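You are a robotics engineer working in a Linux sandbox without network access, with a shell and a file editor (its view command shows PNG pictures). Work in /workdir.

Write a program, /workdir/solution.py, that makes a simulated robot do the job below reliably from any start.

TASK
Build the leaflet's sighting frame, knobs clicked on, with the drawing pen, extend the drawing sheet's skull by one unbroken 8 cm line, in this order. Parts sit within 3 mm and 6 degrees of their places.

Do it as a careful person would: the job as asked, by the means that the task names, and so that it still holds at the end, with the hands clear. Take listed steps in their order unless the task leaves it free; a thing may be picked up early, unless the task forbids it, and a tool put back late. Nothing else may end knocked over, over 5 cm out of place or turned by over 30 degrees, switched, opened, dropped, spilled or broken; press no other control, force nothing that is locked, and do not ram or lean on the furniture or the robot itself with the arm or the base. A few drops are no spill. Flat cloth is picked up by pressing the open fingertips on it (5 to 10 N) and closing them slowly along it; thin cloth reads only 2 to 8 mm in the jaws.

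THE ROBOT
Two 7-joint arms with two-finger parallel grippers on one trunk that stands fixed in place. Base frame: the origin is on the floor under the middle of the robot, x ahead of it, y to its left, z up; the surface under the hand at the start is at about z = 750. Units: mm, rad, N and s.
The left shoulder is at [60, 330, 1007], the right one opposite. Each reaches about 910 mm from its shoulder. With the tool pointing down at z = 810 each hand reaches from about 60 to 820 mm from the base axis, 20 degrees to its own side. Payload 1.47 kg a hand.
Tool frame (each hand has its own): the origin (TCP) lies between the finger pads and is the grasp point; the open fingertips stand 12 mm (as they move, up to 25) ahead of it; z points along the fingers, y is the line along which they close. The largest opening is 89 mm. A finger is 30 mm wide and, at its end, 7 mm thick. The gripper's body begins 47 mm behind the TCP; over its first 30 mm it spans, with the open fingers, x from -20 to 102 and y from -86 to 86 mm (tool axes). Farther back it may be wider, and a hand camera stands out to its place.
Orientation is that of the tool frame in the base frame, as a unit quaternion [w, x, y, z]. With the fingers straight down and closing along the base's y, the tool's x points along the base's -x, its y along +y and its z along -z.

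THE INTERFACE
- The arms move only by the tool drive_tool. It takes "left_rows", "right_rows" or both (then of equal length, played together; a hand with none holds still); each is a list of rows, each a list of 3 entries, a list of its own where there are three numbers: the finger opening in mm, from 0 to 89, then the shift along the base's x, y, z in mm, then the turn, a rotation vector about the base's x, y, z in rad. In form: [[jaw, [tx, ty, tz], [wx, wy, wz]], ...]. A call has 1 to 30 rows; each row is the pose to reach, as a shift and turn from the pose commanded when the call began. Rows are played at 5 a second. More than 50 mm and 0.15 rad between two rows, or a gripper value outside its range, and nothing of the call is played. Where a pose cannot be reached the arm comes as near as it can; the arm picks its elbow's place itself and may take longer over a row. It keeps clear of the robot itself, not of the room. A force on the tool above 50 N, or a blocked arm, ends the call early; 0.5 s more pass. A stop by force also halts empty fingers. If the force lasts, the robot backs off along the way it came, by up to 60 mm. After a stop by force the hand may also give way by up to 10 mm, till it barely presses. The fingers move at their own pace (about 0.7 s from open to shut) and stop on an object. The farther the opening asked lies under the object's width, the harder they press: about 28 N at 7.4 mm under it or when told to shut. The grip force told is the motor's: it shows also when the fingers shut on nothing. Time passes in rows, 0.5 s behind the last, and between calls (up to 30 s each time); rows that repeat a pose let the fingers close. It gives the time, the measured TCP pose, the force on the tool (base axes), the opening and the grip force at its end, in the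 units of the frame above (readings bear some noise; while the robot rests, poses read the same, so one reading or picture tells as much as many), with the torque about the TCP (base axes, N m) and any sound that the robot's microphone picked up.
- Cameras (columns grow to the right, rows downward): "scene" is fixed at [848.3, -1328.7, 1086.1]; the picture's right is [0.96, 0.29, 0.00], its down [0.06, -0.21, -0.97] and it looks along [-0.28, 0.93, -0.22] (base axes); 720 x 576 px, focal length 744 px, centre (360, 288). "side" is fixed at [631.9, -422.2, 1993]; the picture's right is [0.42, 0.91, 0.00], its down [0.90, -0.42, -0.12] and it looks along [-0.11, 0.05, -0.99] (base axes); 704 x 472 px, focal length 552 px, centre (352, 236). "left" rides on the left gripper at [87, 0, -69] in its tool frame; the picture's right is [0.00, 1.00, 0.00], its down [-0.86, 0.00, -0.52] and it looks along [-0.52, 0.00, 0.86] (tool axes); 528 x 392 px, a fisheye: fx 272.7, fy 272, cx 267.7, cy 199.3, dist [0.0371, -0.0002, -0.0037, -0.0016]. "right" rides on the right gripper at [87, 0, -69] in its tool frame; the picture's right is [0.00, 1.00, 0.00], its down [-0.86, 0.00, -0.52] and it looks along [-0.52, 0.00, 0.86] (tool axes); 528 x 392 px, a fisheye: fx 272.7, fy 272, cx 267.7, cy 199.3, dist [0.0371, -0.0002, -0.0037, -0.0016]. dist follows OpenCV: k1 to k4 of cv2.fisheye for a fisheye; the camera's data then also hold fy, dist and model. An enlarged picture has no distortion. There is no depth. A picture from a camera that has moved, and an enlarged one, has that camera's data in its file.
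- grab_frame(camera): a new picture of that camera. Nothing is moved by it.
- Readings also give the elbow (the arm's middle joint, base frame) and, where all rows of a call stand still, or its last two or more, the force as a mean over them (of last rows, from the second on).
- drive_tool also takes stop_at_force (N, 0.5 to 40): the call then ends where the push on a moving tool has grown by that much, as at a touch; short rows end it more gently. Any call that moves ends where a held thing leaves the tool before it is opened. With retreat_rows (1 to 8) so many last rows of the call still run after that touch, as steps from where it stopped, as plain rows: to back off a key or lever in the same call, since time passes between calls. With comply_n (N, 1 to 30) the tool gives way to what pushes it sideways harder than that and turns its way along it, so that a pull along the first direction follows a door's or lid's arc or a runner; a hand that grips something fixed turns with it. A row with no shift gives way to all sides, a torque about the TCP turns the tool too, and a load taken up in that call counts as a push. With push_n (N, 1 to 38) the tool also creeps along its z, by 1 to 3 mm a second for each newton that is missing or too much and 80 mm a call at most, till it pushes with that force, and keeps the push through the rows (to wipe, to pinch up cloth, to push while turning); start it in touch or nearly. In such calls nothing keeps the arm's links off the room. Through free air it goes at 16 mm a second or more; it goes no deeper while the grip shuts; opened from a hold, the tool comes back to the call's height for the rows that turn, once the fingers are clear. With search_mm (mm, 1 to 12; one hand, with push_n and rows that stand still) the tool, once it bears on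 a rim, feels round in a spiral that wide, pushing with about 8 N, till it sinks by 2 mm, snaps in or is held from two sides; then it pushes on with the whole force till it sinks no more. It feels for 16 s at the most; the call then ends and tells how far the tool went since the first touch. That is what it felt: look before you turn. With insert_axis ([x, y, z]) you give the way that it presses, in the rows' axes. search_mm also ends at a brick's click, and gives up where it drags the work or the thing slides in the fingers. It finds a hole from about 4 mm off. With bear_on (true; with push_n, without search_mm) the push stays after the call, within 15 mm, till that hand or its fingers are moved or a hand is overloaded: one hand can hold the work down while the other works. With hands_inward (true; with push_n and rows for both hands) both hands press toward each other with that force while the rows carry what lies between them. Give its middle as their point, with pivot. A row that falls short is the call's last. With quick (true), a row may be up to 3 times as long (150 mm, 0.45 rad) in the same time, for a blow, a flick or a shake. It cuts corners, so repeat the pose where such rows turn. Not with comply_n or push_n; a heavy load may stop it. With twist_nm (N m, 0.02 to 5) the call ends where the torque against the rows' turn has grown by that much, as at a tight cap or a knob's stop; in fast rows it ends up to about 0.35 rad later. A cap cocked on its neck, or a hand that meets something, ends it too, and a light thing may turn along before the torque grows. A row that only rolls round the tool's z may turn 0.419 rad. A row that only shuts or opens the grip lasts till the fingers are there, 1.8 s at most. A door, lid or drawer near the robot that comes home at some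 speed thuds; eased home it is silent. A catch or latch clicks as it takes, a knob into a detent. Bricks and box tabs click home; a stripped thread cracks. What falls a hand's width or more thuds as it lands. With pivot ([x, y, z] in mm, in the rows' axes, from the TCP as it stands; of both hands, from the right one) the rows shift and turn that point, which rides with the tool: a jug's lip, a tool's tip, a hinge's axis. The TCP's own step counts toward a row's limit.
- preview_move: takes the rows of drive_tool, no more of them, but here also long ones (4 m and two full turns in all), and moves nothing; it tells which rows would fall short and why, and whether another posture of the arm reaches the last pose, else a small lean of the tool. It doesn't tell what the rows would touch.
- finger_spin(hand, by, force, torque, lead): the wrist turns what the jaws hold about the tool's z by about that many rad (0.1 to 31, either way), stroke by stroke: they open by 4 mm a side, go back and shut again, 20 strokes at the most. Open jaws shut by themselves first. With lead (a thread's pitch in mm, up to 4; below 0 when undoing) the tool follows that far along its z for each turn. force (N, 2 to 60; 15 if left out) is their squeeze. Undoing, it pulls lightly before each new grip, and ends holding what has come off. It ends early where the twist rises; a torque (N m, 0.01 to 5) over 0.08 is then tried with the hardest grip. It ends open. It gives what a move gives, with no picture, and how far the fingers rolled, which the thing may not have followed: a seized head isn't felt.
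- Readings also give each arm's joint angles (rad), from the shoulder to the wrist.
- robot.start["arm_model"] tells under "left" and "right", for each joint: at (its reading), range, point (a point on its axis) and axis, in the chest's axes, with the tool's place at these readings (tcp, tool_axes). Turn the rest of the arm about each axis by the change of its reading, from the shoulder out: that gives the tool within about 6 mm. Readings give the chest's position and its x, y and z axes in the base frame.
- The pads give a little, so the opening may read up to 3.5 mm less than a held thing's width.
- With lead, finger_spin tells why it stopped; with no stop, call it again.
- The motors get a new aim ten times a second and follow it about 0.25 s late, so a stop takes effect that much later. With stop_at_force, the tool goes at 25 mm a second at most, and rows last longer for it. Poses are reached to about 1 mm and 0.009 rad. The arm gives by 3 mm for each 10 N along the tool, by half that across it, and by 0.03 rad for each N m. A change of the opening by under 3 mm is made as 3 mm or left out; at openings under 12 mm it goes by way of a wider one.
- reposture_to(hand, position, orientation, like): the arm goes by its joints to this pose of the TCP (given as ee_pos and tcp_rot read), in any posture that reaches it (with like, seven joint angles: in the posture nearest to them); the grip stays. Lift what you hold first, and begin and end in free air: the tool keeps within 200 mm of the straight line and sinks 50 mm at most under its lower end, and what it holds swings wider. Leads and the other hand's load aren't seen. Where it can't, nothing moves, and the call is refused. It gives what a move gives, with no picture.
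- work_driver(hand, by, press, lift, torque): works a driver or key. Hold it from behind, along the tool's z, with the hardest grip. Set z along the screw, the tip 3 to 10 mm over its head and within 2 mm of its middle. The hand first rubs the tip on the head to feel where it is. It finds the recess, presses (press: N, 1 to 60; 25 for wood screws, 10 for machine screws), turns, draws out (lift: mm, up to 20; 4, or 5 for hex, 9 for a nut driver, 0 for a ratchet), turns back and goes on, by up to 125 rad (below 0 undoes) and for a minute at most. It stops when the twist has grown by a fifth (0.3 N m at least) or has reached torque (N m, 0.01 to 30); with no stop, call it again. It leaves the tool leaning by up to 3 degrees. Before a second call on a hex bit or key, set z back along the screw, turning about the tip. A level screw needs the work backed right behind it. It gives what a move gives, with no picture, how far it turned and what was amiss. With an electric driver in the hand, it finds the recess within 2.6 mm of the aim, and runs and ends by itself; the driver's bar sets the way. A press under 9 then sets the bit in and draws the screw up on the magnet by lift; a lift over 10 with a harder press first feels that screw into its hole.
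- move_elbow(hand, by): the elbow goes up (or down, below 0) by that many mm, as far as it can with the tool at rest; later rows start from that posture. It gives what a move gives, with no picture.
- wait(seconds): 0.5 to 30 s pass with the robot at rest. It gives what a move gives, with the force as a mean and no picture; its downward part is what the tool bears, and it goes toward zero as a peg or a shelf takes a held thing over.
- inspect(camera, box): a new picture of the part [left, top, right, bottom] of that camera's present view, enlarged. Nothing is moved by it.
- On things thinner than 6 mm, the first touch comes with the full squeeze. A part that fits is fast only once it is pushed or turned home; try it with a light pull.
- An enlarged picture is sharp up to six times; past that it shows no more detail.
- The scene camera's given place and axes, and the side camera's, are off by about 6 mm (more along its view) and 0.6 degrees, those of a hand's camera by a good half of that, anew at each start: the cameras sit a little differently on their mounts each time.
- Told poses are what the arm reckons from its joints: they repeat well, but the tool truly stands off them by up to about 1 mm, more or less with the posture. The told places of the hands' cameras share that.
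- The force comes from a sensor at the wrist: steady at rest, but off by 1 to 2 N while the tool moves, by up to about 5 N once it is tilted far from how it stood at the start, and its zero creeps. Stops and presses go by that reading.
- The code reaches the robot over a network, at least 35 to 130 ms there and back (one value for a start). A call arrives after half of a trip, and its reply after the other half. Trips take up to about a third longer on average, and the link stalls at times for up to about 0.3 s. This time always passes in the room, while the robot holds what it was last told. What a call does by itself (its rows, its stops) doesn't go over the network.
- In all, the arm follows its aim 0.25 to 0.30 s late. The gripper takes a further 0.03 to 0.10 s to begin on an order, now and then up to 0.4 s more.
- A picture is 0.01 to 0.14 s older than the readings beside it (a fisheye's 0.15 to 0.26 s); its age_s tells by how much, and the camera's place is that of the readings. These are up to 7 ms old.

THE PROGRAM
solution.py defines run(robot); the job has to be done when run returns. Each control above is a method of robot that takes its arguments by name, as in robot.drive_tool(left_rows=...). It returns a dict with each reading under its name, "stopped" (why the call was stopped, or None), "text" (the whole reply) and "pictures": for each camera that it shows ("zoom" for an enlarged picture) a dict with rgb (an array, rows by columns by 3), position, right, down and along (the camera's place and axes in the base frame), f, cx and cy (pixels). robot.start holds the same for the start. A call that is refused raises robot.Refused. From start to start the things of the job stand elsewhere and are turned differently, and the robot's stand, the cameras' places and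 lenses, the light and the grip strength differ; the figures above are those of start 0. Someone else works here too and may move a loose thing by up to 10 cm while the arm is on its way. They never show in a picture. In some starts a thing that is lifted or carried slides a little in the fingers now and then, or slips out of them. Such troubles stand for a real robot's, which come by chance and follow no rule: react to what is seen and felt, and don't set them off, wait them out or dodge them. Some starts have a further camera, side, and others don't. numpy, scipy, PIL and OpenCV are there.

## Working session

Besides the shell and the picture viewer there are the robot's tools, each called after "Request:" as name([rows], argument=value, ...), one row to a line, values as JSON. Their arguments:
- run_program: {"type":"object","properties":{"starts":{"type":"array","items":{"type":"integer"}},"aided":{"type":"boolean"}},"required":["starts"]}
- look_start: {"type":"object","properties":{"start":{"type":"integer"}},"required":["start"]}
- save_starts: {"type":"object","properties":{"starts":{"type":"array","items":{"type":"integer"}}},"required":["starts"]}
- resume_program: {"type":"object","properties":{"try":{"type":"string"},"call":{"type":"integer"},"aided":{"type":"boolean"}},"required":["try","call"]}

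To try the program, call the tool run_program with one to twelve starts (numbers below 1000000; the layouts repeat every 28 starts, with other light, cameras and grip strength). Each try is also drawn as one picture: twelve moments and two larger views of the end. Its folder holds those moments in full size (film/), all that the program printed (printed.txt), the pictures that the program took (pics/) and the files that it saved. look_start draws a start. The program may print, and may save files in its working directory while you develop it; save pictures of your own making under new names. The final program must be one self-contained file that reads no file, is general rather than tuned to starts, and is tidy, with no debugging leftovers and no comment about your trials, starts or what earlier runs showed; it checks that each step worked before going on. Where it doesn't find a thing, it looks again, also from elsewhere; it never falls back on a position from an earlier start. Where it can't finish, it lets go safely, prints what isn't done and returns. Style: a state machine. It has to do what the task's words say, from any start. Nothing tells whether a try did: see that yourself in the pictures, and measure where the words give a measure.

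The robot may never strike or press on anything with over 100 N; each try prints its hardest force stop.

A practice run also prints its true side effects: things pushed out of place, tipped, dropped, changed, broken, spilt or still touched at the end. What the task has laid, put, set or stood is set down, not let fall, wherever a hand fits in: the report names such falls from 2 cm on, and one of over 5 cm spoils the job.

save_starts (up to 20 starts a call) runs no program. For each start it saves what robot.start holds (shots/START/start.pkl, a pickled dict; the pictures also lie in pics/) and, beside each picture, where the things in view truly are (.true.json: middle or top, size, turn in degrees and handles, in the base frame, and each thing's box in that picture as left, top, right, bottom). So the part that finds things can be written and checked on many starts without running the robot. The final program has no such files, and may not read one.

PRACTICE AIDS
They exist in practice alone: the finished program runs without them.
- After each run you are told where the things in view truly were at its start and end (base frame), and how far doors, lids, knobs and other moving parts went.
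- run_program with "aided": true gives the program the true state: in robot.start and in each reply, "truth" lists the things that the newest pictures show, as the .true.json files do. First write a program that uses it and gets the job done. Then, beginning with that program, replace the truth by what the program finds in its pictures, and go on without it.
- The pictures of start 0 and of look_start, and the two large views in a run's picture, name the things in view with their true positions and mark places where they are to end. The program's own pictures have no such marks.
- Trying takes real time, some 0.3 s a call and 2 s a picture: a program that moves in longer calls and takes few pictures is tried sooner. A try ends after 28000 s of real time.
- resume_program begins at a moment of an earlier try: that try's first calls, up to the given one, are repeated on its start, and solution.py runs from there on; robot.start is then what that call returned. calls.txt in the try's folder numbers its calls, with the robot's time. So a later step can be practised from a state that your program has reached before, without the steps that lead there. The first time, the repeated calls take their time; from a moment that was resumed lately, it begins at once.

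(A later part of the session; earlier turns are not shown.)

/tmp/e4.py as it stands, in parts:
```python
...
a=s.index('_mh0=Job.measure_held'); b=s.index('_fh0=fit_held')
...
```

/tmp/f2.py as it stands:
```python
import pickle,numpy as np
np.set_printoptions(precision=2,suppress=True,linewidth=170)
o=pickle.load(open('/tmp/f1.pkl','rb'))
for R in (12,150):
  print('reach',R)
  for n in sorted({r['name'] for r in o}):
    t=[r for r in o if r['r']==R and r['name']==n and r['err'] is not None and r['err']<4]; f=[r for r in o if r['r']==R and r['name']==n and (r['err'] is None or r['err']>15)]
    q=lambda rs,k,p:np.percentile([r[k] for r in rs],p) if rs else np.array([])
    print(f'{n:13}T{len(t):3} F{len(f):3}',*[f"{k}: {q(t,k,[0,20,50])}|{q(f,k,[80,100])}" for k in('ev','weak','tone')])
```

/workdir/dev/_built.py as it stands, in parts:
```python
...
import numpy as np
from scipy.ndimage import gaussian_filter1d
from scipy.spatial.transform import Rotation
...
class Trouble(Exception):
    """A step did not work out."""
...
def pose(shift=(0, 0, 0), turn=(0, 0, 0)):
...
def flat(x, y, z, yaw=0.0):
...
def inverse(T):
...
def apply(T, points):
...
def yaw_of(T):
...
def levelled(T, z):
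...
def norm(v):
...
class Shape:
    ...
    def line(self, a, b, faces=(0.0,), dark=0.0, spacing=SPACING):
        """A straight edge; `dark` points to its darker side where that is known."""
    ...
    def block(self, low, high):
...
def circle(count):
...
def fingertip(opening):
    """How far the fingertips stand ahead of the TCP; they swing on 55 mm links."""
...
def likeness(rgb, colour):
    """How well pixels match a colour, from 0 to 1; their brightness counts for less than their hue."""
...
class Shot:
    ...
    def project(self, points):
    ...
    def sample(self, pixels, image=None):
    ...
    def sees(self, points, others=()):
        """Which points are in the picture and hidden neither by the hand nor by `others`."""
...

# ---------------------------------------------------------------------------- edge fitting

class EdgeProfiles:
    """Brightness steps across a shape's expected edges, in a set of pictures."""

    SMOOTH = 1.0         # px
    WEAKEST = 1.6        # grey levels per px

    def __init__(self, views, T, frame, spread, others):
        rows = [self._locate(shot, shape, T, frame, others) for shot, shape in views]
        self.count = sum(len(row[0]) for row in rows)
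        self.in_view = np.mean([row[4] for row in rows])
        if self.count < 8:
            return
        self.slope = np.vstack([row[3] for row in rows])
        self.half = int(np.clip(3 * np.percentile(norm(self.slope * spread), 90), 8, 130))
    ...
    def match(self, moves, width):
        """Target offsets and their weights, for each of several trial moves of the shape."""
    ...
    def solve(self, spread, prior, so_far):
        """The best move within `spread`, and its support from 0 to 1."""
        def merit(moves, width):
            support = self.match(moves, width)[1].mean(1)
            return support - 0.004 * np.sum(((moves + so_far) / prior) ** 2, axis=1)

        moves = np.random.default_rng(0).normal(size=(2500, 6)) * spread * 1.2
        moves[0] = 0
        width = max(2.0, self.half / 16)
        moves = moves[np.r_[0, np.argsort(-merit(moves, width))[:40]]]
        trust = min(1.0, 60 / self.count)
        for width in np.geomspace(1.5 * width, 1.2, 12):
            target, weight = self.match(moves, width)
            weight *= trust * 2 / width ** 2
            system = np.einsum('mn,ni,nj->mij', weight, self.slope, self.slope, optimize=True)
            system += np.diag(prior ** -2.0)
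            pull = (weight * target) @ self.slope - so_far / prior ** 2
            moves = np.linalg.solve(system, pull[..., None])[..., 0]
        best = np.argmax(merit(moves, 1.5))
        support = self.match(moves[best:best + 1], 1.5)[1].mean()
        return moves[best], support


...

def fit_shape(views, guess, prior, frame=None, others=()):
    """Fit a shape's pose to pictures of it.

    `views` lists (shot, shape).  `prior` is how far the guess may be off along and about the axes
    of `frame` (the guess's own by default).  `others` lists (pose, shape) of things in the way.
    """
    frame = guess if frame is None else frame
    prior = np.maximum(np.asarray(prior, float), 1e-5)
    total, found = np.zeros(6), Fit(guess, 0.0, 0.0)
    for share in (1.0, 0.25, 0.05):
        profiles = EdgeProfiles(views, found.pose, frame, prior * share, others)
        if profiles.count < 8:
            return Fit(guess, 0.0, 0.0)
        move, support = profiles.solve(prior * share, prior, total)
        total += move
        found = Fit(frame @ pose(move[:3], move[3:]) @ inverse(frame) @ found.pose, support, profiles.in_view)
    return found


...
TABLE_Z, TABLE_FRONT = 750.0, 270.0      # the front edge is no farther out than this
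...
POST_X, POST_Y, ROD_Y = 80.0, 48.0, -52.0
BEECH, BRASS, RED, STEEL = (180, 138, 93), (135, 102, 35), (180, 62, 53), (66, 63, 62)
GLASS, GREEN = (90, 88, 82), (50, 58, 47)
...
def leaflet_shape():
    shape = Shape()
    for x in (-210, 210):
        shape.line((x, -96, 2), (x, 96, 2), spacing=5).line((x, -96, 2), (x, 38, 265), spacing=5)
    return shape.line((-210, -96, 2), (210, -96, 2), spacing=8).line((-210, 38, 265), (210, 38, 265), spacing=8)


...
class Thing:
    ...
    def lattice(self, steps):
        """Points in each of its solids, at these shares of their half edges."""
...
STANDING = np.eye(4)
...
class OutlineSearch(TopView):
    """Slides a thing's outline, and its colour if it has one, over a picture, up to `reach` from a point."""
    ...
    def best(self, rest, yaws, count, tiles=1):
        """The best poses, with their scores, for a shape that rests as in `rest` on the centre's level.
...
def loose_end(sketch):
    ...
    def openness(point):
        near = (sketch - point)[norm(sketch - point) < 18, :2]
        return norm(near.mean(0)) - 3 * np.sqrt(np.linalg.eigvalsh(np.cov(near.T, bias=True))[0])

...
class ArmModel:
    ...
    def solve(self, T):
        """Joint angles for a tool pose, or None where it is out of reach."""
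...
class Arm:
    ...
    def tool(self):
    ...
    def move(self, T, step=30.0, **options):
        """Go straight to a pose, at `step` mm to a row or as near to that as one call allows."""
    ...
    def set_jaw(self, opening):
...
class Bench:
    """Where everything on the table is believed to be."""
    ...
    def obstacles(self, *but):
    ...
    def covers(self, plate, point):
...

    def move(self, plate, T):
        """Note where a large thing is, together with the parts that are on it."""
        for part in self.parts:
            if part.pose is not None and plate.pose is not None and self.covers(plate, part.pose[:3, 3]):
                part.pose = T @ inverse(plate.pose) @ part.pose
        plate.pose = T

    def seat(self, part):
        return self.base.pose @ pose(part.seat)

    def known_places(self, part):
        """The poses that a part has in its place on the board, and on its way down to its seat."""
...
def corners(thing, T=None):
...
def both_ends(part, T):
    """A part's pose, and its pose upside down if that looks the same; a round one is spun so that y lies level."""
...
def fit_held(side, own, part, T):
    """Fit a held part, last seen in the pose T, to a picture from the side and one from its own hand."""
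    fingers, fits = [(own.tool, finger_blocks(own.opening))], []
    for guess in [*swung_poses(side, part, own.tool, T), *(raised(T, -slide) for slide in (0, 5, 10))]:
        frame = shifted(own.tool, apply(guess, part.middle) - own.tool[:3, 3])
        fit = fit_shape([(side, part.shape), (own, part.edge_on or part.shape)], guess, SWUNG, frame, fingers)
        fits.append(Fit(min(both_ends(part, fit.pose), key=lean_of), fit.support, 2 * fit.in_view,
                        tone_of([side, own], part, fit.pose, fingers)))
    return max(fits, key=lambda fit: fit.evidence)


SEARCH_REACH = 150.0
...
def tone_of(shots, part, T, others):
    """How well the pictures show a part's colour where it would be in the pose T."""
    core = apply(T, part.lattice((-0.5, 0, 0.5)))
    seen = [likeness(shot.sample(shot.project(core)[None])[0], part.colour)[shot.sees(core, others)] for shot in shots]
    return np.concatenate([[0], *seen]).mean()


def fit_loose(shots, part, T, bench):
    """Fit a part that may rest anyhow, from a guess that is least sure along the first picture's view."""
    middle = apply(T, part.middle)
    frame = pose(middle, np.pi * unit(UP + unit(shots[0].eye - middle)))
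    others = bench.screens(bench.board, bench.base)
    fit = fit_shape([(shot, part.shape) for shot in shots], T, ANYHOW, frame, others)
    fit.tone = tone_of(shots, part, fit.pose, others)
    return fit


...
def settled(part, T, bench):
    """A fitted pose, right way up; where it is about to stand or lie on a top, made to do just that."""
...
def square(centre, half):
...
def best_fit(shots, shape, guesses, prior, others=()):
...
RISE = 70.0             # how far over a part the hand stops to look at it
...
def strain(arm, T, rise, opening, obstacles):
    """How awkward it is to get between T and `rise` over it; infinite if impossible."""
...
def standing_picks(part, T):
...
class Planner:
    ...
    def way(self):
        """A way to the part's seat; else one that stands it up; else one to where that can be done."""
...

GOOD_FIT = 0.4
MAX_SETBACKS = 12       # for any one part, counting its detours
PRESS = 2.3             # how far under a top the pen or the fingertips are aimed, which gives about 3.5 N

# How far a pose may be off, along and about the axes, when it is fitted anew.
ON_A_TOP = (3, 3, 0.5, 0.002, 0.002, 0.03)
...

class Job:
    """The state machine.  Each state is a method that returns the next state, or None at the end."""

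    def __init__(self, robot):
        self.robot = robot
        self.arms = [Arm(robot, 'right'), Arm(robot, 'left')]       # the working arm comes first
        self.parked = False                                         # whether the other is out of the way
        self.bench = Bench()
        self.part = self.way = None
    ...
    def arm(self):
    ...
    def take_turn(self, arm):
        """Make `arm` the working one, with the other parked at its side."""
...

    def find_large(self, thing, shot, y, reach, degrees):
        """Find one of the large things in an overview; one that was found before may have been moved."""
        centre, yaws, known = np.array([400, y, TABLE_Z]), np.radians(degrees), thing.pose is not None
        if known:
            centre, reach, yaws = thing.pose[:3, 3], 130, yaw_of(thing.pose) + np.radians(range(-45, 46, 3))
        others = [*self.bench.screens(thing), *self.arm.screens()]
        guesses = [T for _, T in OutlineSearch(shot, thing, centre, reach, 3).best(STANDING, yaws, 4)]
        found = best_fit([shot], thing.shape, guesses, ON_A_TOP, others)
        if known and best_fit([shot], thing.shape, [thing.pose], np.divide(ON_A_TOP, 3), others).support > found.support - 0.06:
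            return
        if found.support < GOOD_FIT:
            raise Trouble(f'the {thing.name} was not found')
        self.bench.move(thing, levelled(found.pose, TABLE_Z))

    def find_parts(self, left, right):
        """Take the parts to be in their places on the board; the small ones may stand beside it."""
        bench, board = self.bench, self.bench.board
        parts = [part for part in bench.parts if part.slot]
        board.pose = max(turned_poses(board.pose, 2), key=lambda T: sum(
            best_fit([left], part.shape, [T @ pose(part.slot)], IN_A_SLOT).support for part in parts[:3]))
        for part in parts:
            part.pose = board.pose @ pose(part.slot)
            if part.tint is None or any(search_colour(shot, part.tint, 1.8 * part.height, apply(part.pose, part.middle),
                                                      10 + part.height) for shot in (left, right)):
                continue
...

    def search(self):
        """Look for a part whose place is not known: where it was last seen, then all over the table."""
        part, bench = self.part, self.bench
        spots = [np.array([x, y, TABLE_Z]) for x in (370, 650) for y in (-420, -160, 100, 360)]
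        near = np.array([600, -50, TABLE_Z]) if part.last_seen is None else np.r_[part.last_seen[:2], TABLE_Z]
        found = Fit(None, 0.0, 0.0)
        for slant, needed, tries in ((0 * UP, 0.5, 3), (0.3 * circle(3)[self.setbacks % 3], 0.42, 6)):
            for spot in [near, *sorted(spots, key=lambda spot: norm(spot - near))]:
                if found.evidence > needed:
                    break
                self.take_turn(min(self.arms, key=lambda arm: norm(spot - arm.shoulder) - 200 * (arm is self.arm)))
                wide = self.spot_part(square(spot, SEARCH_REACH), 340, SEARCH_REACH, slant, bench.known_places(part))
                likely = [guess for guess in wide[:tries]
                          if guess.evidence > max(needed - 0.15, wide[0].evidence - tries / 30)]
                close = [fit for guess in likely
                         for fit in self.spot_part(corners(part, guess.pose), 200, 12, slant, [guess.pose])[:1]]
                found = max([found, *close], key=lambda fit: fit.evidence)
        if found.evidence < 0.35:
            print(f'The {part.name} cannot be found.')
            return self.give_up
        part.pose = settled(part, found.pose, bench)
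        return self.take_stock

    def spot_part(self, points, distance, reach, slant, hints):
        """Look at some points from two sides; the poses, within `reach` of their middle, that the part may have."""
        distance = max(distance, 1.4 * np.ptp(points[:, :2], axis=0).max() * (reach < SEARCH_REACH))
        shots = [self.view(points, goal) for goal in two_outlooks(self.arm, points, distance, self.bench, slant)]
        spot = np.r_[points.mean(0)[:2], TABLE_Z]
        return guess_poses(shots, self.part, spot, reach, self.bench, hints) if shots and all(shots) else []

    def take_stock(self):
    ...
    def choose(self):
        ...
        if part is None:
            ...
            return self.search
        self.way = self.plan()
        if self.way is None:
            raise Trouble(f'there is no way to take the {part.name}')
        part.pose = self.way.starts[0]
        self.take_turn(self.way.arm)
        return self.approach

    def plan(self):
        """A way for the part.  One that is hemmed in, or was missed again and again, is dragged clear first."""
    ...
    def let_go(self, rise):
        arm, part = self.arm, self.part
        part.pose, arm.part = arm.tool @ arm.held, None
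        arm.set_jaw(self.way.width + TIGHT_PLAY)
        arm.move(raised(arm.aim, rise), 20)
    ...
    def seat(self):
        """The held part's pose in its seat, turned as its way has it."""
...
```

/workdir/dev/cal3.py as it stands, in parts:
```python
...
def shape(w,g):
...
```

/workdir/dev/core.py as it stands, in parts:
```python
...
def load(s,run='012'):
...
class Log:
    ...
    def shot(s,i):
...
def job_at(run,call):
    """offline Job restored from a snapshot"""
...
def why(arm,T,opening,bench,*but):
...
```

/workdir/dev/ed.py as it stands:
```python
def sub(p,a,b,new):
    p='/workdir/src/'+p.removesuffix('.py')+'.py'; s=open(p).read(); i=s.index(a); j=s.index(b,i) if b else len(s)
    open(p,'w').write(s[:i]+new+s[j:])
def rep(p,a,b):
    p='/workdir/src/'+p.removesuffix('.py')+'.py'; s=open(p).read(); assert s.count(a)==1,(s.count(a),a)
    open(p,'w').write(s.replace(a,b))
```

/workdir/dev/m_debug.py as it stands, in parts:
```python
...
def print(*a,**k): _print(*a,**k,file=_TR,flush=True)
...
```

View /workdir/m.png

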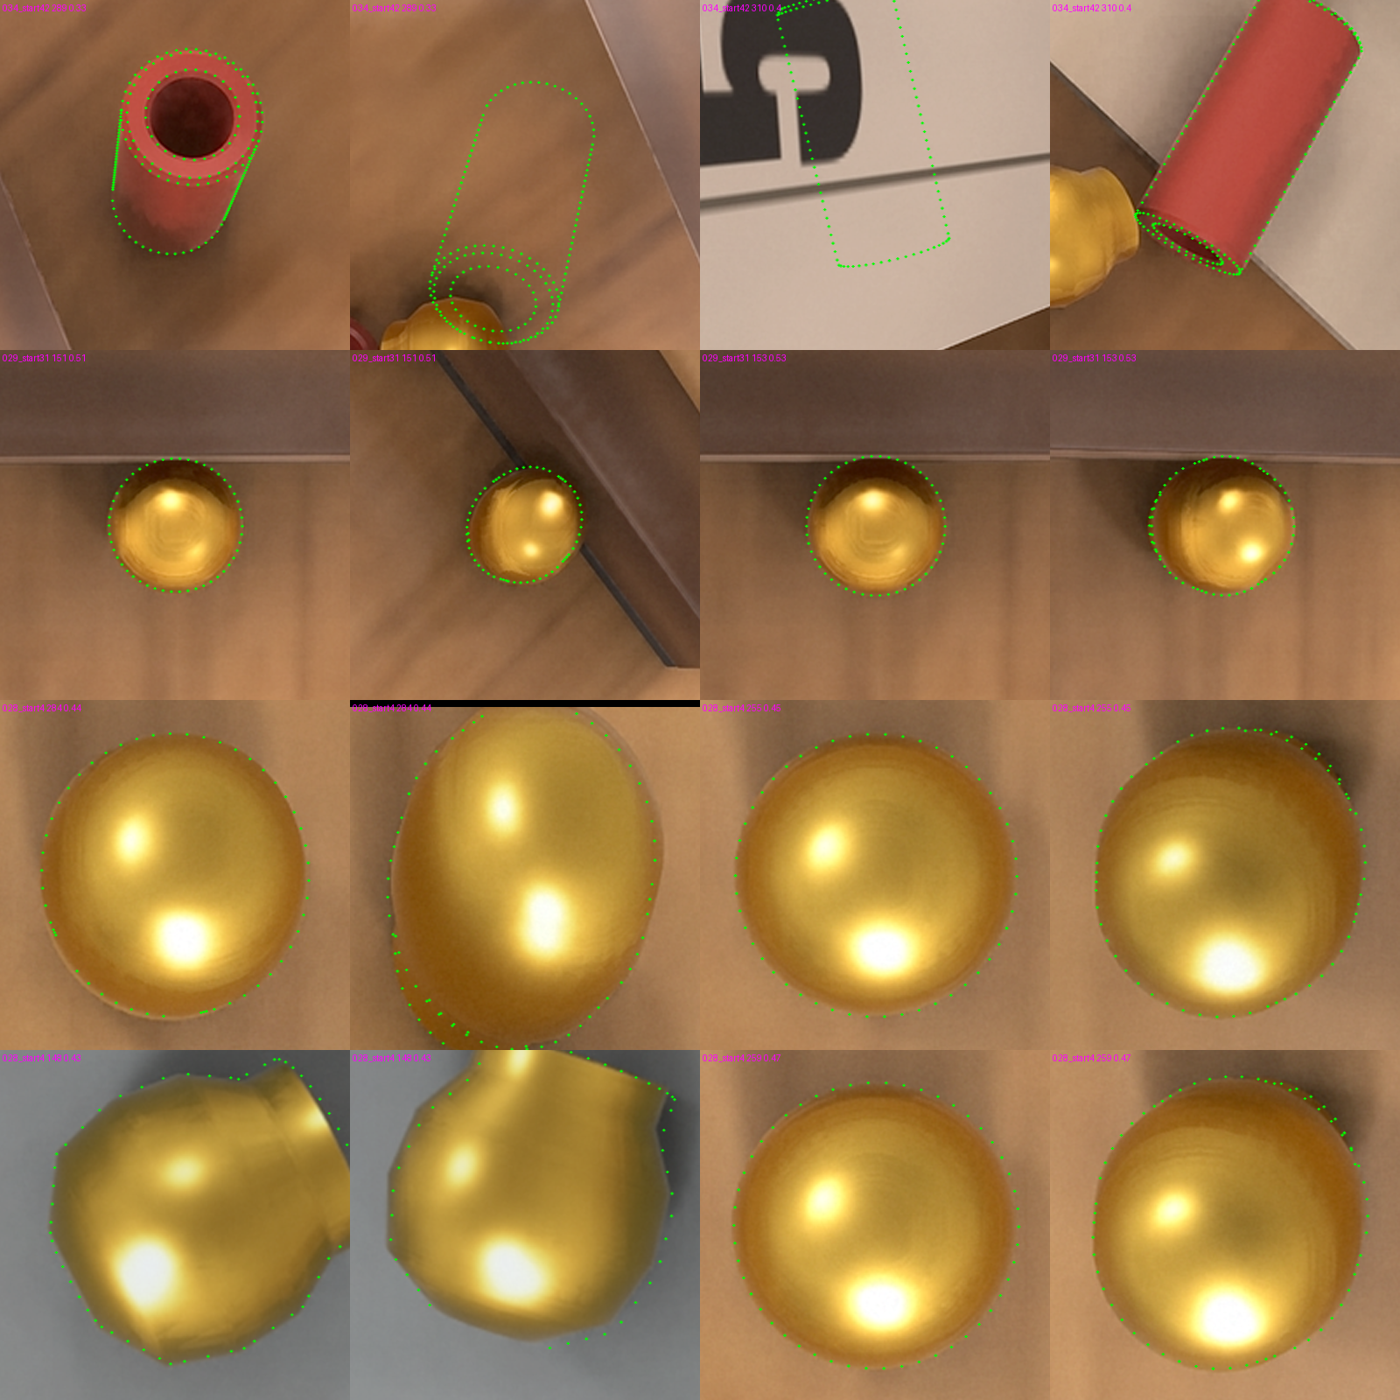

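```bash
cd /workdir && dev/pq 034_start42 861 1400 150 | grep -v 'guess#.*r150' | grep -v '== \(survey\|resume\|choose\|take_stock\|use\|recover\)' | head -40; echo; dev/pq 034_start43 420 720 150 | grep -v 'guess#.*r150' | grep -E '!!|guess|way|HOLD|== (draw|lay|check_line)|STOP|thud' | head -40
```

```text
 == go_on sight sleeve @861
 way on use seat right cost 1.5 lean 0.28 to [440 -124 772] 1s
 == carry sight sleeve @870
 876 t1494 drive r n4 j0 [0.0 0.0 -35.0] {sf: 5} -> [442.2 -124.2 923.7] F[0.2 -0.4 1.4] w17.6 g28 STOP 2 (right) FORCE 
 !! TROUBLE the right arm was stopped on its way
 == examine sight sleeve @877
 examined#251 s=0.64 v=0.8 tone=0.29 moved=[-1.3 0.1 -0.9] swing=-1.4 at=[394.8 -67.3 1098.3] tilt=14.4 1s true [395.0, -67.0, 1098.0] tilt 14
 fit#252 sight sleeve s=0.69/0.6 d=[-1.2 -0.0 0.9] r=[0 -16 -0] at=[391.6 -67.4 1077.9]
 == go_on sight sleeve @896
 way on use seat right cost 1.4 lean 0.24 to [440 -124 772] 1s
 == carry sight sleeve @905
 == align sight sleeve @911
 fit#268 sight sleeve s=0.66/0.4 d=[0.1 0.2 -1.0] r=[0 -1 -0] at=[441.1 -124.6 850.5]
 fit#269 base s=0.14/0.3 d=[-2.4 -1.6 -0.0] r=[-0 -0 25] at=[458.2 -77.3 750.0]
 !! TROUBLE the base is not where it was
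 == examine sight sleeve @915
 examined#270 s=0.59 v=0.8 tone=0.32 moved=[0.9 0.0 -0.7] swing=0.3 at=[397.4 -66.7 1097.3] tilt=13.9 1s true [395.0, -67.0, 1099.0] tilt 14
 fit#271 sight sleeve s=0.68/0.6 d=[0.8 0.0 -0.5] r=[0 -4 -0] at=[392.0 -66.8 1078.3]
 == go_on sight sleeve @935
 way on use lay right cost 0.7 lean 0.24 to [330 -220 750] 6s
 == lay sight sleeve @944
 fit#287 sight sleeve s=0.80/0.6 d=[0.3 -0.1 -0.4] r=[0 -3 -0] at=[329.1 -219.7 785.3]
 952 t1637 drive r n7 j0 [0.0 0.0 -31.0] {sf: 3} -> [330.3 -217.6 791.5] F[-0.8 -0.2 1.4] w17.6 g28 STOP 7 (right) FORCE 
 way drag left cost 27.0 lean 0.00 from [330 -220 750] tilt 0 to [372 -220 750] 1s
 == approach sight sleeve @962
 fit#288 sight sleeve s=0.61/1.0 d=[2.4 -0.1 0.4] r=[-0 -0 -0] at=[330.1 -217.6 750.4]
 == drag sight sleeve @977
 980 t1688 drive l n8 j0 [0.0 0.0 -16.0] {sf: 2} -> [318.2 -217.9 814.0] F[0.1 -0.6 0.5] w0.0 g22 STOP 8 (left) FORCE 
 982 t1692 drive l n14 j0 [42.0 0.0 0.0] {sf: 12} -> [359.9 -217.5 813.9] F[-1.1 -0.3 4.1] w0.0 g22 
 == search sight sleeve @984
 posture differs [-0.09 0.07 -0.27 1.52 0.02 1.56 0.43] [-0.34 0.06 0.00 1.53 0.00 1.55 0.44]
 1105 t1926 drive r n7 j26 [13.2 -5.6 7.9] -> [352.9 -181.2 873.5] F[-0.7 0.3 1.4] w25.5 g0 {'heard': 'pop, thud'}
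 guess#289 r12 ev=0.21 s=0.33 v=1.0 tone=0.35 at=[370.8 -219.8 771.3] tilt=0 true [371.0, -219.0, 770.0] tilt 0
 1119 t1952 drive r n7 j26 [-8.1 -37.3 -28.0] -> [374.2 -183.3 877.4] F[-1.2 0.5 1.9] w25.5 g0 {'heard': 'pop'}
 guess#292 r12 ev=0.57 s=0.58 v=1.0 tone=0.69 at=[379.2 -294.8 761.2] tilt=89 true [379.0, -294.0, 762.0] tilt 90
 guess#293 r12 ev=0.52 s=0.52 v=1.0 tone=0.82 at=[379.2 -294.5 761.2] tilt=89 true [379.0, -294.0, 762.0] tilt 90
 !! TROUBLE there is no way to take the sight sleeve
 == search sight sleeve @1153
 posture differs [0.20 -0.01 0.26 1.95 0.15 1.38 -1.10] [0.46 -0.01 0.00 1.95 0.14 1.38 -1.10]
 guess#310 r12 ev=0.30 s=0.40 v=1.0 tone=0.46 at=[378.5 -295.9 759.1] tilt=87 true [379.0, -294.0, 762.0] tilt 90

 way seat right cost 2.2 lean 0.00 from [438 -44 768] tilt 0 to [398 -236 772] 1s
 !! TROUBLE the sight sleeve is not where it was
 guess#144 r12 ev=0.65 s=0.69 v=1.0 tone=0.63 at=[413.2 -60.4 777.5] tilt=92 true [412.0, -60.0, 777.0] tilt 90
 way seat left cost 5.7 lean 0.35 from [431 -51 778] tilt 92 to [398 -236 772] 3s
 499 t890 drive l n12 j0 [0.0 0.0 -60.0] {sf: 5} -> [377.6 -230.9 804.9] F[-1.3 -1.8 2.4] w18.1 g28 STOP 12 (left) FORCE 
 way seat left cost 1.6 lean 0.00 from [344 68 768] tilt 0 to [399 -237 812] 0s
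 521 t920 drive l n4 j0 [0.0 0.0 -20.0] {sf: 5} -> [398.8 -235.9 861.9] F[0.1 -0.3 0.0] w4.1 g26 STOP 4 (left) FORCE 
 guess#158 r12 ev=0.63 s=0.63 v=1.0 tone=0.78 at=[746.5 -16.8 755.2] tilt=89 true [747.0, -24.0, 756.0] tilt 90
 way draw left cost 3.3 lean 0.60 from [755 -89 755] tilt 89 to [755 -89 750] 0s
 == draw drawing pen @550
 561 t992 drive l n16 j0 [0.0 0.0 -16.0] {sf: 2} -> [729.2 -26.8 837.5] F[0.7 0.4 1.0] w11.5 g28 STOP 13 (left) FORCE 
 == check_line drawing pen @565
 !! TROUBLE the line has a gap
 586 t1038 drive l n4 j0 [0.0 104.0 -30.0] -> [400.4 166.3 1090.4] F[0.4 -0.9 -1.1] w0.0 g22 STOP 4 (left) the held thing left the tool {'heard': 'thu
 !! TROUBLE the drawing pen slipped out of the fingers
 guess#181 r12 ev=0.49 s=0.49 v=1.0 tone=0.72 at=[406.0 154.7 771.5] tilt=89 true [397.0, 153.0, 774.0] tilt 89
 guess#182 r12 ev=0.48 s=0.48 v=1.0 tone=0.77 at=[405.4 154.0 774.0] tilt=88 true [397.0, 153.0, 774.0] tilt 89
 guess#186 r12 ev=0.54 s=0.54 v=1.0 tone=0.75 at=[405.9 152.9 774.0] tilt=89 true [397.0, 153.0, 774.0] tilt 89
 guess#187 r12 ev=0.50 s=0.56 v=1.0 tone=0.59 at=[405.8 152.8 774.4] tilt=89 true [397.0, 153.0, 774.0] tilt 89
 way draw left cost 4.1 lean 0.15 from [333 150 772] tilt 89 to [754 -90 750] 0s
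 == draw drawing pen @649
 659 t1194 drive l n16 j0 [0.0 0.0 -16.0] {sf: 2} -> [732.2 -29.1 838.8] F[1.0 -0.5 1.5] w11.5 g28 STOP 11 (left) FORCE 
 == check_line drawing pen @663
 way on set_down draw left cost 4.1 lean 1.40 to [754 -90 750] 1s
 673 t1226 drive l n15 j0 [0.0 0.0 -142.5] {sf: 3} -> [510.0 539.8 783.6] F[0.3 -0.3 -0.5] w11.5 g28 STOP 13 (left) FORCE 
 guess#193 r12 ev=0.64 s=0.64 v=1.0 tone=0.80 at=[508.9 550.5 755.7] tilt=89 true [509.0, 559.0, 756.0] tilt 90
 guess#194 r12 ev=0.37 s=0.37 v=1.0 tone=0.79 at=[508.7 536.3 756.4] tilt=90 true [509.0, 559.0, 756.0] tilt 90
 way lay left cost 4.9 lean 0.85 from [509 623 755] tilt 89 to [754 -90 754] 0s
 == lay drawing pen @699
 710 t1296 drive l n7 j0 [0.0 0.0 -31.0] {sf: 3} -> [743.5 2.1 779.7] F[1.2 0.9 0.5] w11.5 g28 STOP 7 (left) FORCE 
```

```bash
cd /workdir && export OMP_NUM_THREADS=1 OPENBLAS_NUM_THREADS=1 && cat > /tmp/w1.py <<'EOF'
exec(open('/workdir/dev/core.py').read())
out=[]; P={p.name:p for p in Bench().parts}
for d in sorted(glob.glob('/workdir/runs/0[23]*')):
    run=os.path.basename(d)
    if run<'027' or not os.path.exists(d+'/log.pkl'): continue
    L=Log(run)
    if not L.raw or not L.raw[0][5].startswith('calib'): continue
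    fing={}
    for k in range(4):
        s=L.shot(k); side=np.sign((k%2)-.5); h=s.opening/2; tip=fingertip(s.opening)
        pts=apply(s.tool,[(x,side*h,z) for x in np.linspace(-10,10,5) for z in np.linspace(tip-25,tip-5,5)])
        fing.setdefault(k//2,[]).append(np.median(s.sample(s.project(pts)[None])[0],0))
    mounts=[inverse(L.shot(k).tool)@L.shot(k).camera for k in(4,5)] if len(L.raw)>5 else []
    for f in L.fits:
        if f['state'].startswith(('approach','search','check ')) and f['name'] in P and f['support']>.55 and (not f['state'].startswith('search') or f['name']=='knob'):
            s=L.shot(f['shots'][0]); p=P[f['name']]; m=inverse(s.tool)@s.camera; a=int(norm(m-mounts[1]).sum()<norm(m-mounts[0]).sum())
            core=apply(f['pose'],p.lattice((-.5,0,.5))); c=s.sample(s.project(core)[None])[0][s.sees(core)]
            if len(c)>5: out.append((run,p.name,np.mean(fing[a],0),np.median(c,0),np.percentile(s.rgb.reshape(-1,3),50,axis=0)))
pickle.dump(out,open('/tmp/w1.pkl','wb'))
ch=lambda c:(lambda l:l-l.mean(-1,keepdims=True))(np.log(np.array(c)+10))
F=np.array([o[2] for o in out]); print('finger',F.mean(0),ch(F).mean(0),ch(F).std(0),np.log(F+10).mean(1).std())
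for n in P:
    o=[x for x in out if x[1]==n]
    if len(o)<5: continue
    c=np.array([x[3] for x in o]); f=np.array([x[2] for x in o]); a=ch(c); b=ch(f)-ch(F).mean(0); k=((a-a.mean(0))*b).sum()/(b*b).sum()
    print(f'{n:13}{len(o):4}',np.exp(np.log(c+10).mean(0))-10,P[n].colour,'hue sd %.3f -> %.3f k=%.1f'%(np.sqrt(a.var(0).sum()),np.sqrt((a-k*b).var(0).sum()),k),'bright sd %.2f'%np.log(c+10).mean(1).std())
EOF
timeout 570 python /tmp/w1.py
```

```text
finger [55.439 48.273 43.309] [ 0.105 -0.008 -0.097] [0.049 0.01  0.051] 0.09605765
post          117 [92.998 64.861 40.746] (180, 138, 93) hue sd 0.082 -> 0.072 k=0.5 bright sd 0.48
bottom rail    43 [212.697 167.172 119.755] (180, 138, 93) hue sd 0.069 -> 0.058 k=0.5 bright sd 0.10
grid pane      10 [80.421 78.811 76.227] (90, 88, 82) hue sd 0.041 -> 0.035 k=0.4 bright sd 0.30
top rail       38 [216.078 173.85  115.555] (180, 138, 93) hue sd 0.111 -> 0.107 k=0.5 bright sd 0.14
knob           48 [152.296 110.498  34.21 ] (135, 102, 35) hue sd 0.060 -> 0.030 k=0.9 bright sd 0.16
sight rod      27 [84.485 62.131 24.436] (135, 102, 35) hue sd 0.246 -> 0.246 k=0.1 bright sd 0.19
sight sleeve   24 [154.913  51.61   41.148] (180, 62, 53) hue sd 0.101 -> 0.099 k=0.3 bright sd 0.20
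peep sight     12 [61.97  59.649 58.87 ] (66, 63, 62) hue sd 0.046 -> 0.018 k=0.7 bright sd 0.32
drawing pen    11 [51.612 61.179 47.743] (50, 58, 47) hue sd 0.075 -> 0.060 k=0.8 bright sd 0.33
```

```bash
cd /workdir && export OMP_NUM_THREADS=1 OPENBLAS_NUM_THREADS=1 && cat > /tmp/e6.py <<'EOF'
exec(open('/workdir/dev/ed.py').read())
rep('c_fit','''        """The best move within `spread`, and its support from 0 to 1."""''','''        """The best move within `spread`, and how well each edge point supports it, from 0 to 1."""''')
sub('c_fit','''        support = self.match(moves[best:best + 1], 1.5)[1].mean()''','''def fit_shape(''','''        return moves[best], self.match(moves[best:best + 1], 1.5)[1][0]

    def weakest(self, support):
        """The support of the edges that fix the shape's place in the direction that is least sure."""
        slope = self.slope[:, :3]
        return eigvalsh((slope.T * support) @ slope, slope.T @ slope + 1e-6 * np.eye(3))[0]


@dataclass
class Fit:
    pose: np.ndarray
    support: float = 0.0
    weakest: float = 0.0
    in_view: float = 0.0
    tone: float = 1.0               # how well the colour matches

    @property
    def evidence(self):
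        """The support, discounted where it is one-sided, much of the shape is hidden or its colour is wrong."""
        return min(self.support, 1.6 * self.weakest) * min(1.0, self.in_view / 0.7) * min(1.0, 0.3 + self.tone)


''')
rep('c_fit','Fit(guess, 0.0, 0.0)\n    for','Fit(guess)\n    for')
rep('c_fit','return Fit(guess, 0.0, 0.0)','return Fit(guess)')
rep('c_fit','''        found = Fit(frame @ pose(move[:3], move[3:]) @ inverse(frame) @ found.pose, support, profiles.in_view)''','''        found = Fit(frame @ pose(move[:3], move[3:]) @ inverse(frame) @ found.pose, support.mean(),
                    profiles.weakest(support), profiles.in_view)''')
rep('a_geometry','from scipy.ndimage','from scipy.linalg import eigvalsh\nfrom scipy.ndimage')
rep('e_search','np.linalg.eigvalsh','eigvalsh')
rep('g_bench','''Fit(min(both_ends(part, fit.pose), key=lean_of), fit.support, 2 * fit.in_view,
                        tone_of([side, own], part, fit.pose, fingers)))''','''Fit(min(both_ends(part, fit.pose), key=lean_of), fit.support, fit.weakest, 2 * fit.in_view,
                        tone_of([side, own], part, fit.pose, fingers)))''')
sub('g_bench','''    seen = [likeness(shot''','''def fit_loose''','''    seen = [shot.sample(shot.project(core)[None])[0][shot.sees(core, others)] for shot in shots]
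    return np.mean([likeness(np.median(colours, 0), part.colour) for colours in seen if len(colours)] or [0])


''')
rep('d_parts','(180, 138, 93), (135, 102, 35), (180, 62, 53), (66, 63, 62)','(190, 147, 100), (145, 106, 34), (165, 56, 45), (66, 63, 62)')
rep('d_parts','''    return shape.line((-210, -96, 2), (210, -96, 2)''','''    for z in range(30, 260, 30):
        shape.block((-208, 0.51 * z - 95, z - 30), (208, 97 - 0.23 * z, z))
    return shape.line((-210, -96, 2), (210, -96, 2)''')
rep('j_job','found = Fit(None, 0.0, 0.0)','found = Fit(None)')
EOF
python /tmp/e6.py && cat > /tmp/f1.py <<'EOF'
exec(open('/workdir/dev/core.py').read())
rows=pickle.load(open('/workdir/dev/gs.pkl','rb')); out=[]; L=None; cur=None
for r in rows:
    if r['ev']<0.3 and not (r['err'] is not None and r['err']<4): continue
    if r['run']!=cur: L=Log(r['run']); cur=r['run']
    f=L.fits[r['i']]; b=Bench(); d=pickle.loads(L.d['snaps'][r['call']][-1])
    for t,v in zip([b.board,b.base,b.leaflet,*b.parts],d['things']): vars(t).update(v)
    part=next(p for p in b.parts if p.name==f['name'] and p.pose is None)
    g=fit_loose([L.shot(k) for k in f['shots']],part,f['pose'],b)
    out.append({**r,'name':f['name'],'ev':g.evidence,'weak':g.weakest,'tone':g.tone})
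pickle.dump(out,open('/tmp/f1.pkl','wb')); print(len(out))
EOF
timeout 570 python /tmp/f1.py && python /tmp/f2.py
```

```text
517
reach 12
bottom rail  T  4 F  0 ev: [0.68 0.7  0.71]|[] weak: [0.43 0.45 0.52]|[] tone: [0.83 0.87 0.9 ]|[]
drawing pen  T  0 F  1 ev: []|[0.37 0.37] weak: []|[0.24 0.24] tone: []|[0.86 0.86]
grid pane    T  0 F  3 ev: []|[0.54 0.54] weak: []|[0.43 0.45] tone: []|[0.78 0.83]
knob         T 10 F  0 ev: [0.51 0.52 0.53]|[] weak: [0.32 0.39 0.45]|[] tone: [0.73 0.86 0.93]|[]
post         T  2 F  0 ev: [0.69 0.7  0.72]|[] weak: [0.48 0.52 0.56]|[] tone: [0.89 0.91 0.94]|[]
sight rod    T  1 F  2 ev: [0.7 0.7 0.7]|[0.41 0.45] weak: [0.44 0.44 0.44]|[0.27 0.3 ] tone: [0.97 0.97 0.97]|[0.66 0.66]
sight sleeve T  7 F  0 ev: [0.02 0.19 0.43]|[] weak: [0.02 0.17 0.48]|[] tone: [0.48 0.64 0.86]|[]
top rail     T  3 F152 ev: [0.23 0.47 0.84]|[0.16 0.54] weak: [0.14 0.39 0.77]|[0.11 0.34] tone: [0.88 0.92 0.99]|[0.81 0.99]
reach 150
bottom rail  T  4 F  8 ev: [0.71 0.73 0.75]|[0.36 0.39] weak: [0.51 0.59 0.65]|[0.24 0.26] tone: [0.81 0.85 0.89]|[0.92 0.99]
drawing pen  T  0 F 13 ev: []|[0.4  0.62] weak: []|[0.25 0.39] tone: []|[0.88 0.93]
grid pane    T  1 F  2 ev: [0.49 0.49 0.49]|[0.46 0.46] weak: [0.49 0.49 0.49]|[0.52 0.54] tone: [0.64 0.64 0.64]|[0.76 0.77]
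knob         T 11 F  1 ev: [0.54 0.62 0.69]|[0.09 0.09] weak: [0.55 0.64 0.66]|[0.12 0.12] tone: [0.58 0.73 0.89]|[0.19 0.19]
post         T  2 F  4 ev: [0.69 0.72 0.75]|[0.6  0.67] weak: [0.65 0.67 0.69]|[0.41 0.5 ] tone: [0.82 0.85 0.9 ]|[0.98 0.98]
sight rod    T  0 F  2 ev: []|[0.44 0.48] weak: []|[0.28 0.3 ] tone: []|[0.73 0.76]
sight sleeve T  6 F  2 ev: [0.38 0.44 0.46]|[0.48 0.5 ] weak: [0.51 0.59 0.62]|[0.37 0.4 ] tone: [0.38 0.75 0.83]|[0.82 0.85]
top rail     T  3 F248 ev: [0.75 0.75 0.75]|[0.26 0.72] weak: [0.69 0.69 0.69]|[0.2  0.55] tone: [0.99 0.99 0.99]|[0.83 0.99]
```

```bash
cd /workdir && python - <<'EOF'
import pickle
o=pickle.load(open('/tmp/f1.pkl','rb'))
for r in o:
    if r['name']=='sight sleeve' or r['r']==12 and r['ev']>.33 and (r['err'] is None or r['err']>4): print(r['run'],r['i'],r['r'],r['name'],'ev %.2f s %.2f v %.1f weak %.2f tone %.2f'%(r['ev'],r['s'],r['v'],r['weak'],r['tone']),r['at'],r['err'] and round(r['err']))
EOF
```

```text
029_start31 156 12 knob ev 0.54 s 0.53 v 1.0 weak 0.49 tone 0.75 [ 348.6 -239.3  755.5] 6
029_start31 158 12 knob ev 0.57 s 0.56 v 1.0 weak 0.52 tone 0.76 [ 348.6 -239.4  755.5] 6
029_start32 134 12 grid pane ev 0.52 s 0.53 v 0.9 weak 0.41 tone 0.70 [ 437.8 -159.9  844.2] 26
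029_start32 135 12 grid pane ev 0.47 s 0.47 v 0.8 weak 0.34 tone 0.70 [ 425.7 -210.   844.4] 26
029_start32 136 12 grid pane ev 0.54 s 0.54 v 0.9 weak 0.45 tone 0.83 [ 438.  -159.6  844.2] 26
029_start36 177 12 drawing pen ev 0.70 s 0.70 v 0.9 weak 0.56 tone 0.81 [745.9 -17.5 756.1] 8
029_start37 177 12 drawing pen ev 0.77 s 0.77 v 1.0 weak 0.56 tone 0.89 [695.8  83.4 755.9] 8
029_start38 177 12 drawing pen ev 0.78 s 0.78 v 1.0 weak 0.68 tone 0.88 [695.4  32.2 756. ] 7
033_start40 431 150 sight sleeve ev 0.65 s 0.70 v 1.0 weak 0.62 tone 0.75 [ 510.8 -110.7  758.8] 1
033_start40 432 12 sight sleeve ev 0.58 s 0.65 v 1.0 weak 0.59 tone 0.60 [ 510.2 -111.4  758.1] 1
033_start40 503 12 drawing pen ev 0.75 s 0.75 v 1.0 weak 0.67 tone 0.95 [746.5 -16.3 756.7] 9
033_start41 212 12 sight rod ev 0.45 s 0.63 v 1.0 weak 0.30 tone 0.65 [ 652.3 -371.2  765.2] 161
034_start40 165 12 top rail ev 0.54 s 0.56 v 1.0 weak 0.34 tone 0.68 [ 693.6 -586.2  769.2] 1269
034_start40 209 12 top rail ev 0.36 s 0.59 v 1.0 weak 0.29 tone 0.48 [ 703.3 -593.3  777.1] 1277
034_start40 236 12 top rail ev 0.35 s 0.33 v 1.0 weak 0.25 tone 0.80 [760.5 464.8 841. ] 312
034_start40 265 12 top rail ev 0.50 s 0.57 v 1.0 weak 0.31 tone 0.73 [ 697.4 -586.3  769. ] 1269
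034_start40 316 12 top rail ev 0.34 s 0.57 v 1.0 weak 0.21 tone 0.73 [ 697.7 -584.5  768.3] 1268
034_start40 368 12 top rail ev 0.41 s 0.57 v 1.0 weak 0.26 tone 0.75 [ 704.2 -584.3  767.7] 1268
034_start40 397 12 top rail ev 0.33 s 0.48 v 1.0 weak 0.21 tone 0.77 [244.8 346.6 788.5] 446
034_start40 460 12 top rail ev 0.48 s 0.58 v 1.0 weak 0.32 tone 0.64 [ 692.1 -586.2  769.3] 1269
034_start40 461 12 top rail ev 0.36 s 0.57 v 1.0 weak 0.27 tone 0.54 [ 720.1 -593.2  781. ] 1279
034_start42 231 150 sight sleeve ev 0.45 s 0.66 v 1.0 weak 0.51 tone 0.38 [ 369.3 -221.2  770. ] 0
034_start42 232 12 sight sleeve ev 0.58 s 0.58 v 1.0 weak 0.55 tone 0.86 [ 369.6 -221.   769.3] 1
034_start42 289 12 sight sleeve ev 0.14 s 0.33 v 1.0 weak 0.11 tone 0.48 [ 370.8 -219.8  771.3] 2
034_start42 290 150 sight sleeve ev 0.44 s 0.65 v 1.0 weak 0.59 tone 0.84 [ 378.9 -294.9  760.9] 1
034_start42 291 150 sight sleeve ev 0.41 s 0.48 v 0.7 weak 0.26 tone 0.85 [ 380.6 -271.4  781.4] 30
034_start42 292 12 sight sleeve ev 0.41 s 0.58 v 1.0 weak 0.48 tone 0.81 [ 379.2 -294.8  761.2] 1
034_start42 293 12 sight sleeve ev 0.43 s 0.52 v 1.0 weak 0.43 tone 0.95 [ 379.2 -294.5  761.2] 1
034_start42 309 150 sight sleeve ev 0.48 s 0.65 v 1.0 weak 0.62 tone 0.87 [ 378.4 -296.   759.5] 3
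034_start42 310 12 sight sleeve ev 0.02 s 0.40 v 1.0 weak 0.02 tone 0.99 [ 378.5 -295.9  759.1] 4
034_start42 311 150 sight sleeve ev 0.38 s 0.51 v 1.0 weak 0.62 tone 0.82 [ 379.3 -295.3  760.8] 2
034_start43 142 150 sight sleeve ev 0.79 s 0.79 v 1.0 weak 0.75 tone 0.88 [412.6 -60.3 777.2] 1
034_start43 143 150 sight sleeve ev 0.50 s 0.49 v 1.0 weak 0.40 tone 0.70 [412.8 -52.1 790.2] 15
034_start43 144 12 sight sleeve ev 0.69 s 0.69 v 1.0 weak 0.62 tone 0.88 [413.2 -60.4 777.5] 1
034_start43 158 12 drawing pen ev 0.63 s 0.63 v 1.0 weak 0.60 tone 0.80 [746.5 -16.8 755.2] 7
034_start43 181 12 drawing pen ev 0.48 s 0.49 v 1.0 weak 0.40 tone 0.92 [406.  154.7 771.5] 9
034_start43 182 12 drawing pen ev 0.53 s 0.48 v 1.0 weak 0.37 tone 0.96 [405.4 154.  774. ] 8
034_start43 186 12 drawing pen ev 0.53 s 0.54 v 1.0 weak 0.51 tone 0.91 [405.9 152.9 774. ] 9
034_start43 187 12 drawing pen ev 0.56 s 0.56 v 1.0 weak 0.48 tone 0.85 [405.8 152.8 774.4] 9
034_start43 193 12 drawing pen ev 0.64 s 0.64 v 1.0 weak 0.62 tone 0.87 [508.9 550.5 755.7] 9
034_start43 194 12 drawing pen ev 0.37 s 0.37 v 1.0 weak 0.24 tone 0.86 [508.7 536.3 756.4] 23
```

```bash
cd /workdir && export OMP_NUM_THREADS=1 OPENBLAS_NUM_THREADS=1 && cat > /tmp/e7.py <<'EOF'
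exec(open('/workdir/dev/ed.py').read())
sub('g_bench','''    def move(self, plate, T):''','''    def seat(self''','''    def riders(self, plate):
        return [part for part in self.parts
                if part.pose is not None and plate.pose is not None and self.covers(plate, part.pose[:3, 3])]

    def move(self, plate, T):
        """Note where a large thing is, together with the parts that are on it."""
        for part in self.riders(plate):
            part.pose = T @ inverse(plate.pose) @ part.pose
        plate.pose = T

    def backing(self, plate, T, shot, screens):
        """How well a picture shows a large thing in the pose T, together with the parts that are on it."""
        group = [(T @ inverse(plate.pose) @ thing.pose, thing.shape) for thing in (plate, *self.riders(plate))]
        return np.mean([fit_shape([(shot, shape)], P, JUST_PLACED, others=screens + group[:k] + group[k + 1:]).support
                        for k, (P, shape) in enumerate(group)])

''')
sub('j_job','''    def find_large(self''','''    def find_parts(self''','''    def find_large(self, thing, shot, y, reach, degrees):
        """Find one of the large things in an overview; one that was found before may have been moved."""
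        bench, screens = self.bench, self.arm.screens()
        centre, yaws, old = np.array([400, y, TABLE_Z]), np.radians(degrees), thing.pose
        if old is not None:
            centre, reach, yaws = old[:3, 3], 130, yaw_of(old) + np.radians(range(-45, 46, 3))
        guesses = [T for _, T in OutlineSearch(shot, thing, centre, reach, 3).best(STANDING, yaws, 4)]
        found = best_fit([shot], thing.shape, guesses, ON_A_TOP, screens + bench.screens(thing, *bench.riders(thing)))
        if old is None and found.support < GOOD_FIT:
            raise Trouble(f'the {thing.name} was not found')
        new = levelled(found.pose, TABLE_Z)
        if old is None or bench.backing(thing, new, shot, screens) > bench.backing(thing, old, shot, screens) + 0.1:
            bench.move(thing, new)

''')
sub('j_job','''    def search(self):''','''    def spot_part(''','''    def search(self):
        """Look for a part whose place is not known: twice where it was last seen, then twice all over the table."""
        part = self.part
        near = np.array([600, -50, TABLE_Z]) if part.last_seen is None else np.r_[part.last_seen[:2], TABLE_Z]
        spots = [np.array([x, y, TABLE_Z]) for x in (370, 650) for y in range(-420, 621, 260)]
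        spots.sort(key=lambda spot: norm(spot - near))

        def merit(fit):
            return fit.evidence - max(0, norm(fit.pose[:3, 3] - near) - 250) / 3000

        found = Fit(pose(near))
        for places, again, needed in (([near], False, 0.5), ([near], True, 0.5), (spots, False, 0.5), (spots, True, 0.42)):
            for spot in places:
                if merit(found) < needed:
                    found = max([found, *self.look_round(spot, again)], key=merit)
        if merit(found) < 0.35:
            print(f'The {part.name} cannot be found.')
            return self.give_up
        part.pose = settled(part, found.pose, self.bench)
        return self.take_stock

    def look_round(self, spot, again):
        """Close fits of what may be the part round a spot; looking `again` is aslant, and follows fainter leads."""
        part, slant, count = self.part, again * 0.3 * circle(3)[self.setbacks % 3], 6 if again else 3
        self.take_turn(min(self.arms, key=lambda arm: norm(spot - arm.shoulder) - 200 * (arm is self.arm)))
        wide = self.spot_part(square(spot, SEARCH_REACH), 340, SEARCH_REACH, slant, self.bench.known_places(part))
        leads = [fit for fit in wide[:count] if fit.evidence > max(0.4 - count / 50, wide[0].evidence - count / 30)]
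        return [fit for lead in leads for fit in self.spot_part(corners(part, lead.pose), 200, 12, slant, [lead.pose])]

''')
sub('j_job','''# How far a pose may be off''','''class Job''','''
''')
rep('c_fit','''# ---------------------------------------------------------------------------- edge fitting

''','''# ---------------------------------------------------------------------------- edge fitting

GOOD_FIT = 0.4

# How far a pose may be off, along and about the axes, when it is fitted anew.
ON_A_TOP = (3, 3, 0.5, 0.002, 0.002, 0.03)
IN_A_SLOT = (2, 2, 0.3, 0.025, 0.005, 0.02)
JUST_PLACED = (1.5, 1.5, 1.5, 0.015, 0.015, 0.03)
ANYHOW = (2.5, 2.5, 8, 0.1, 0.1, 0.05)
IN_THE_JAWS = (1.5, 0.15, 3, 0.0012, 0.02, 0.0012)
SWUNG = (3, 0.3, 3, 0.003, 0.04, 0.003)
SLID_DOWN = (0.2, 0.15, 3, 0.0012, 0.004, 0.0012)


''')
rep('j_job','GOOD_FIT = 0.4\n','')
rep('j_job','''        self.way = self.plan()
        if self.way is None:
            raise Trouble(f'there is no way to take the {part.name}')
        part.pose = self.way.starts[0]
        self.take_turn(self.way.arm)''','''        way = self.plan()
        if way is None:
            raise Trouble(f'there is no way to take the {part.name}')
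        self.way, part.pose = way, way.starts[0]
        self.take_turn(way.arm)''')
rep('j_job','''        part.pose, arm.part = arm.tool @ arm.held, None
        arm.set_jaw(self.way.width''','''        part.pose, arm.part, self.misses = arm.tool @ arm.held, None, 0
        arm.set_jaw(self.way.width''')
EOF
python /tmp/e7.py && cat > /tmp/t1.py <<'EOF'
exec(open('/workdir/dev/core.py').read())
job,L=job_at('034_start42',569); b=job.bench
for th,k,a in((b.base,92,(-150,330,range(0,360,3))),(b.board,93,(100,300,[0])),(b.leaflet,92,(0,0,[0]))):
    s=L.shot(k); scr=[(s.tool@job.arm.held,job.arm.part.shape)] if k==92 else []
    print(th.name,'stay',b.backing(th,th.pose,s,scr),'false',b.backing(th,L.fits[{'base':185,'board':181,'leaflet':191}[th.name]]['pose'],s,scr))
    true=th.pose; b.move(th,flat(60,-50,0)@true@pose(turn=(0,0,.2))); job.arm.screens=lambda:scr; job.find_large(th,s,*a); print(' refound',(th.pose-true)[:3,3]); b.move(th,true)
job,L=job_at('034_start41',216); b=job.bench; p=job.part
print(p.pose[:3,3],[ (a.side,a.part and a.part.name) for a in job.arms])
for w in standing_picks(p,p.pose):
    for T in w.starts:
        print(why(job.arm,T@w.grip,w.width+w.play,b,p), strain(job.arm,T@w.grip,RISE,w.width+w.play,b.obstacles(p)))
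print(job.arms[1].joints, job.arms[1].model.solve(job.arms[1].tool))
EOF
python /tmp/t1.py
```

```text
base stay 0.6184971172459466 false 0.19629915705558448
 refound [-4.82  10.208  0.   ]
board stay 0.6962419557524766 false 0.3953669332683753
 refound [-0.487  0.033  0.   ]
leaflet stay 0.6695806347125413 false 0.5570831489496793
 refound [-0.186  0.059  0.   ]
[ 380.277 -109.767  990.044] [('left', None), ('right', 'bottom rail')]
['posture', array([ 0.98,  0.24,  0.  ,  1.58, -0.27,  1.38,  1.82]), ('helping hand', 8, np.float64(-23.2))] inf
['posture', array([ 0.91,  0.22,  0.  ,  1.63,  0.28,  1.27, -1.53]), ('helping hand', 0, np.float64(9.4))] 1.4113727690696307
[ 1.279  0.215  0.037  2.26  -1.229  1.84   0.955] [ 1.314  0.215  0.     2.26  -1.225  1.835  0.952]
```

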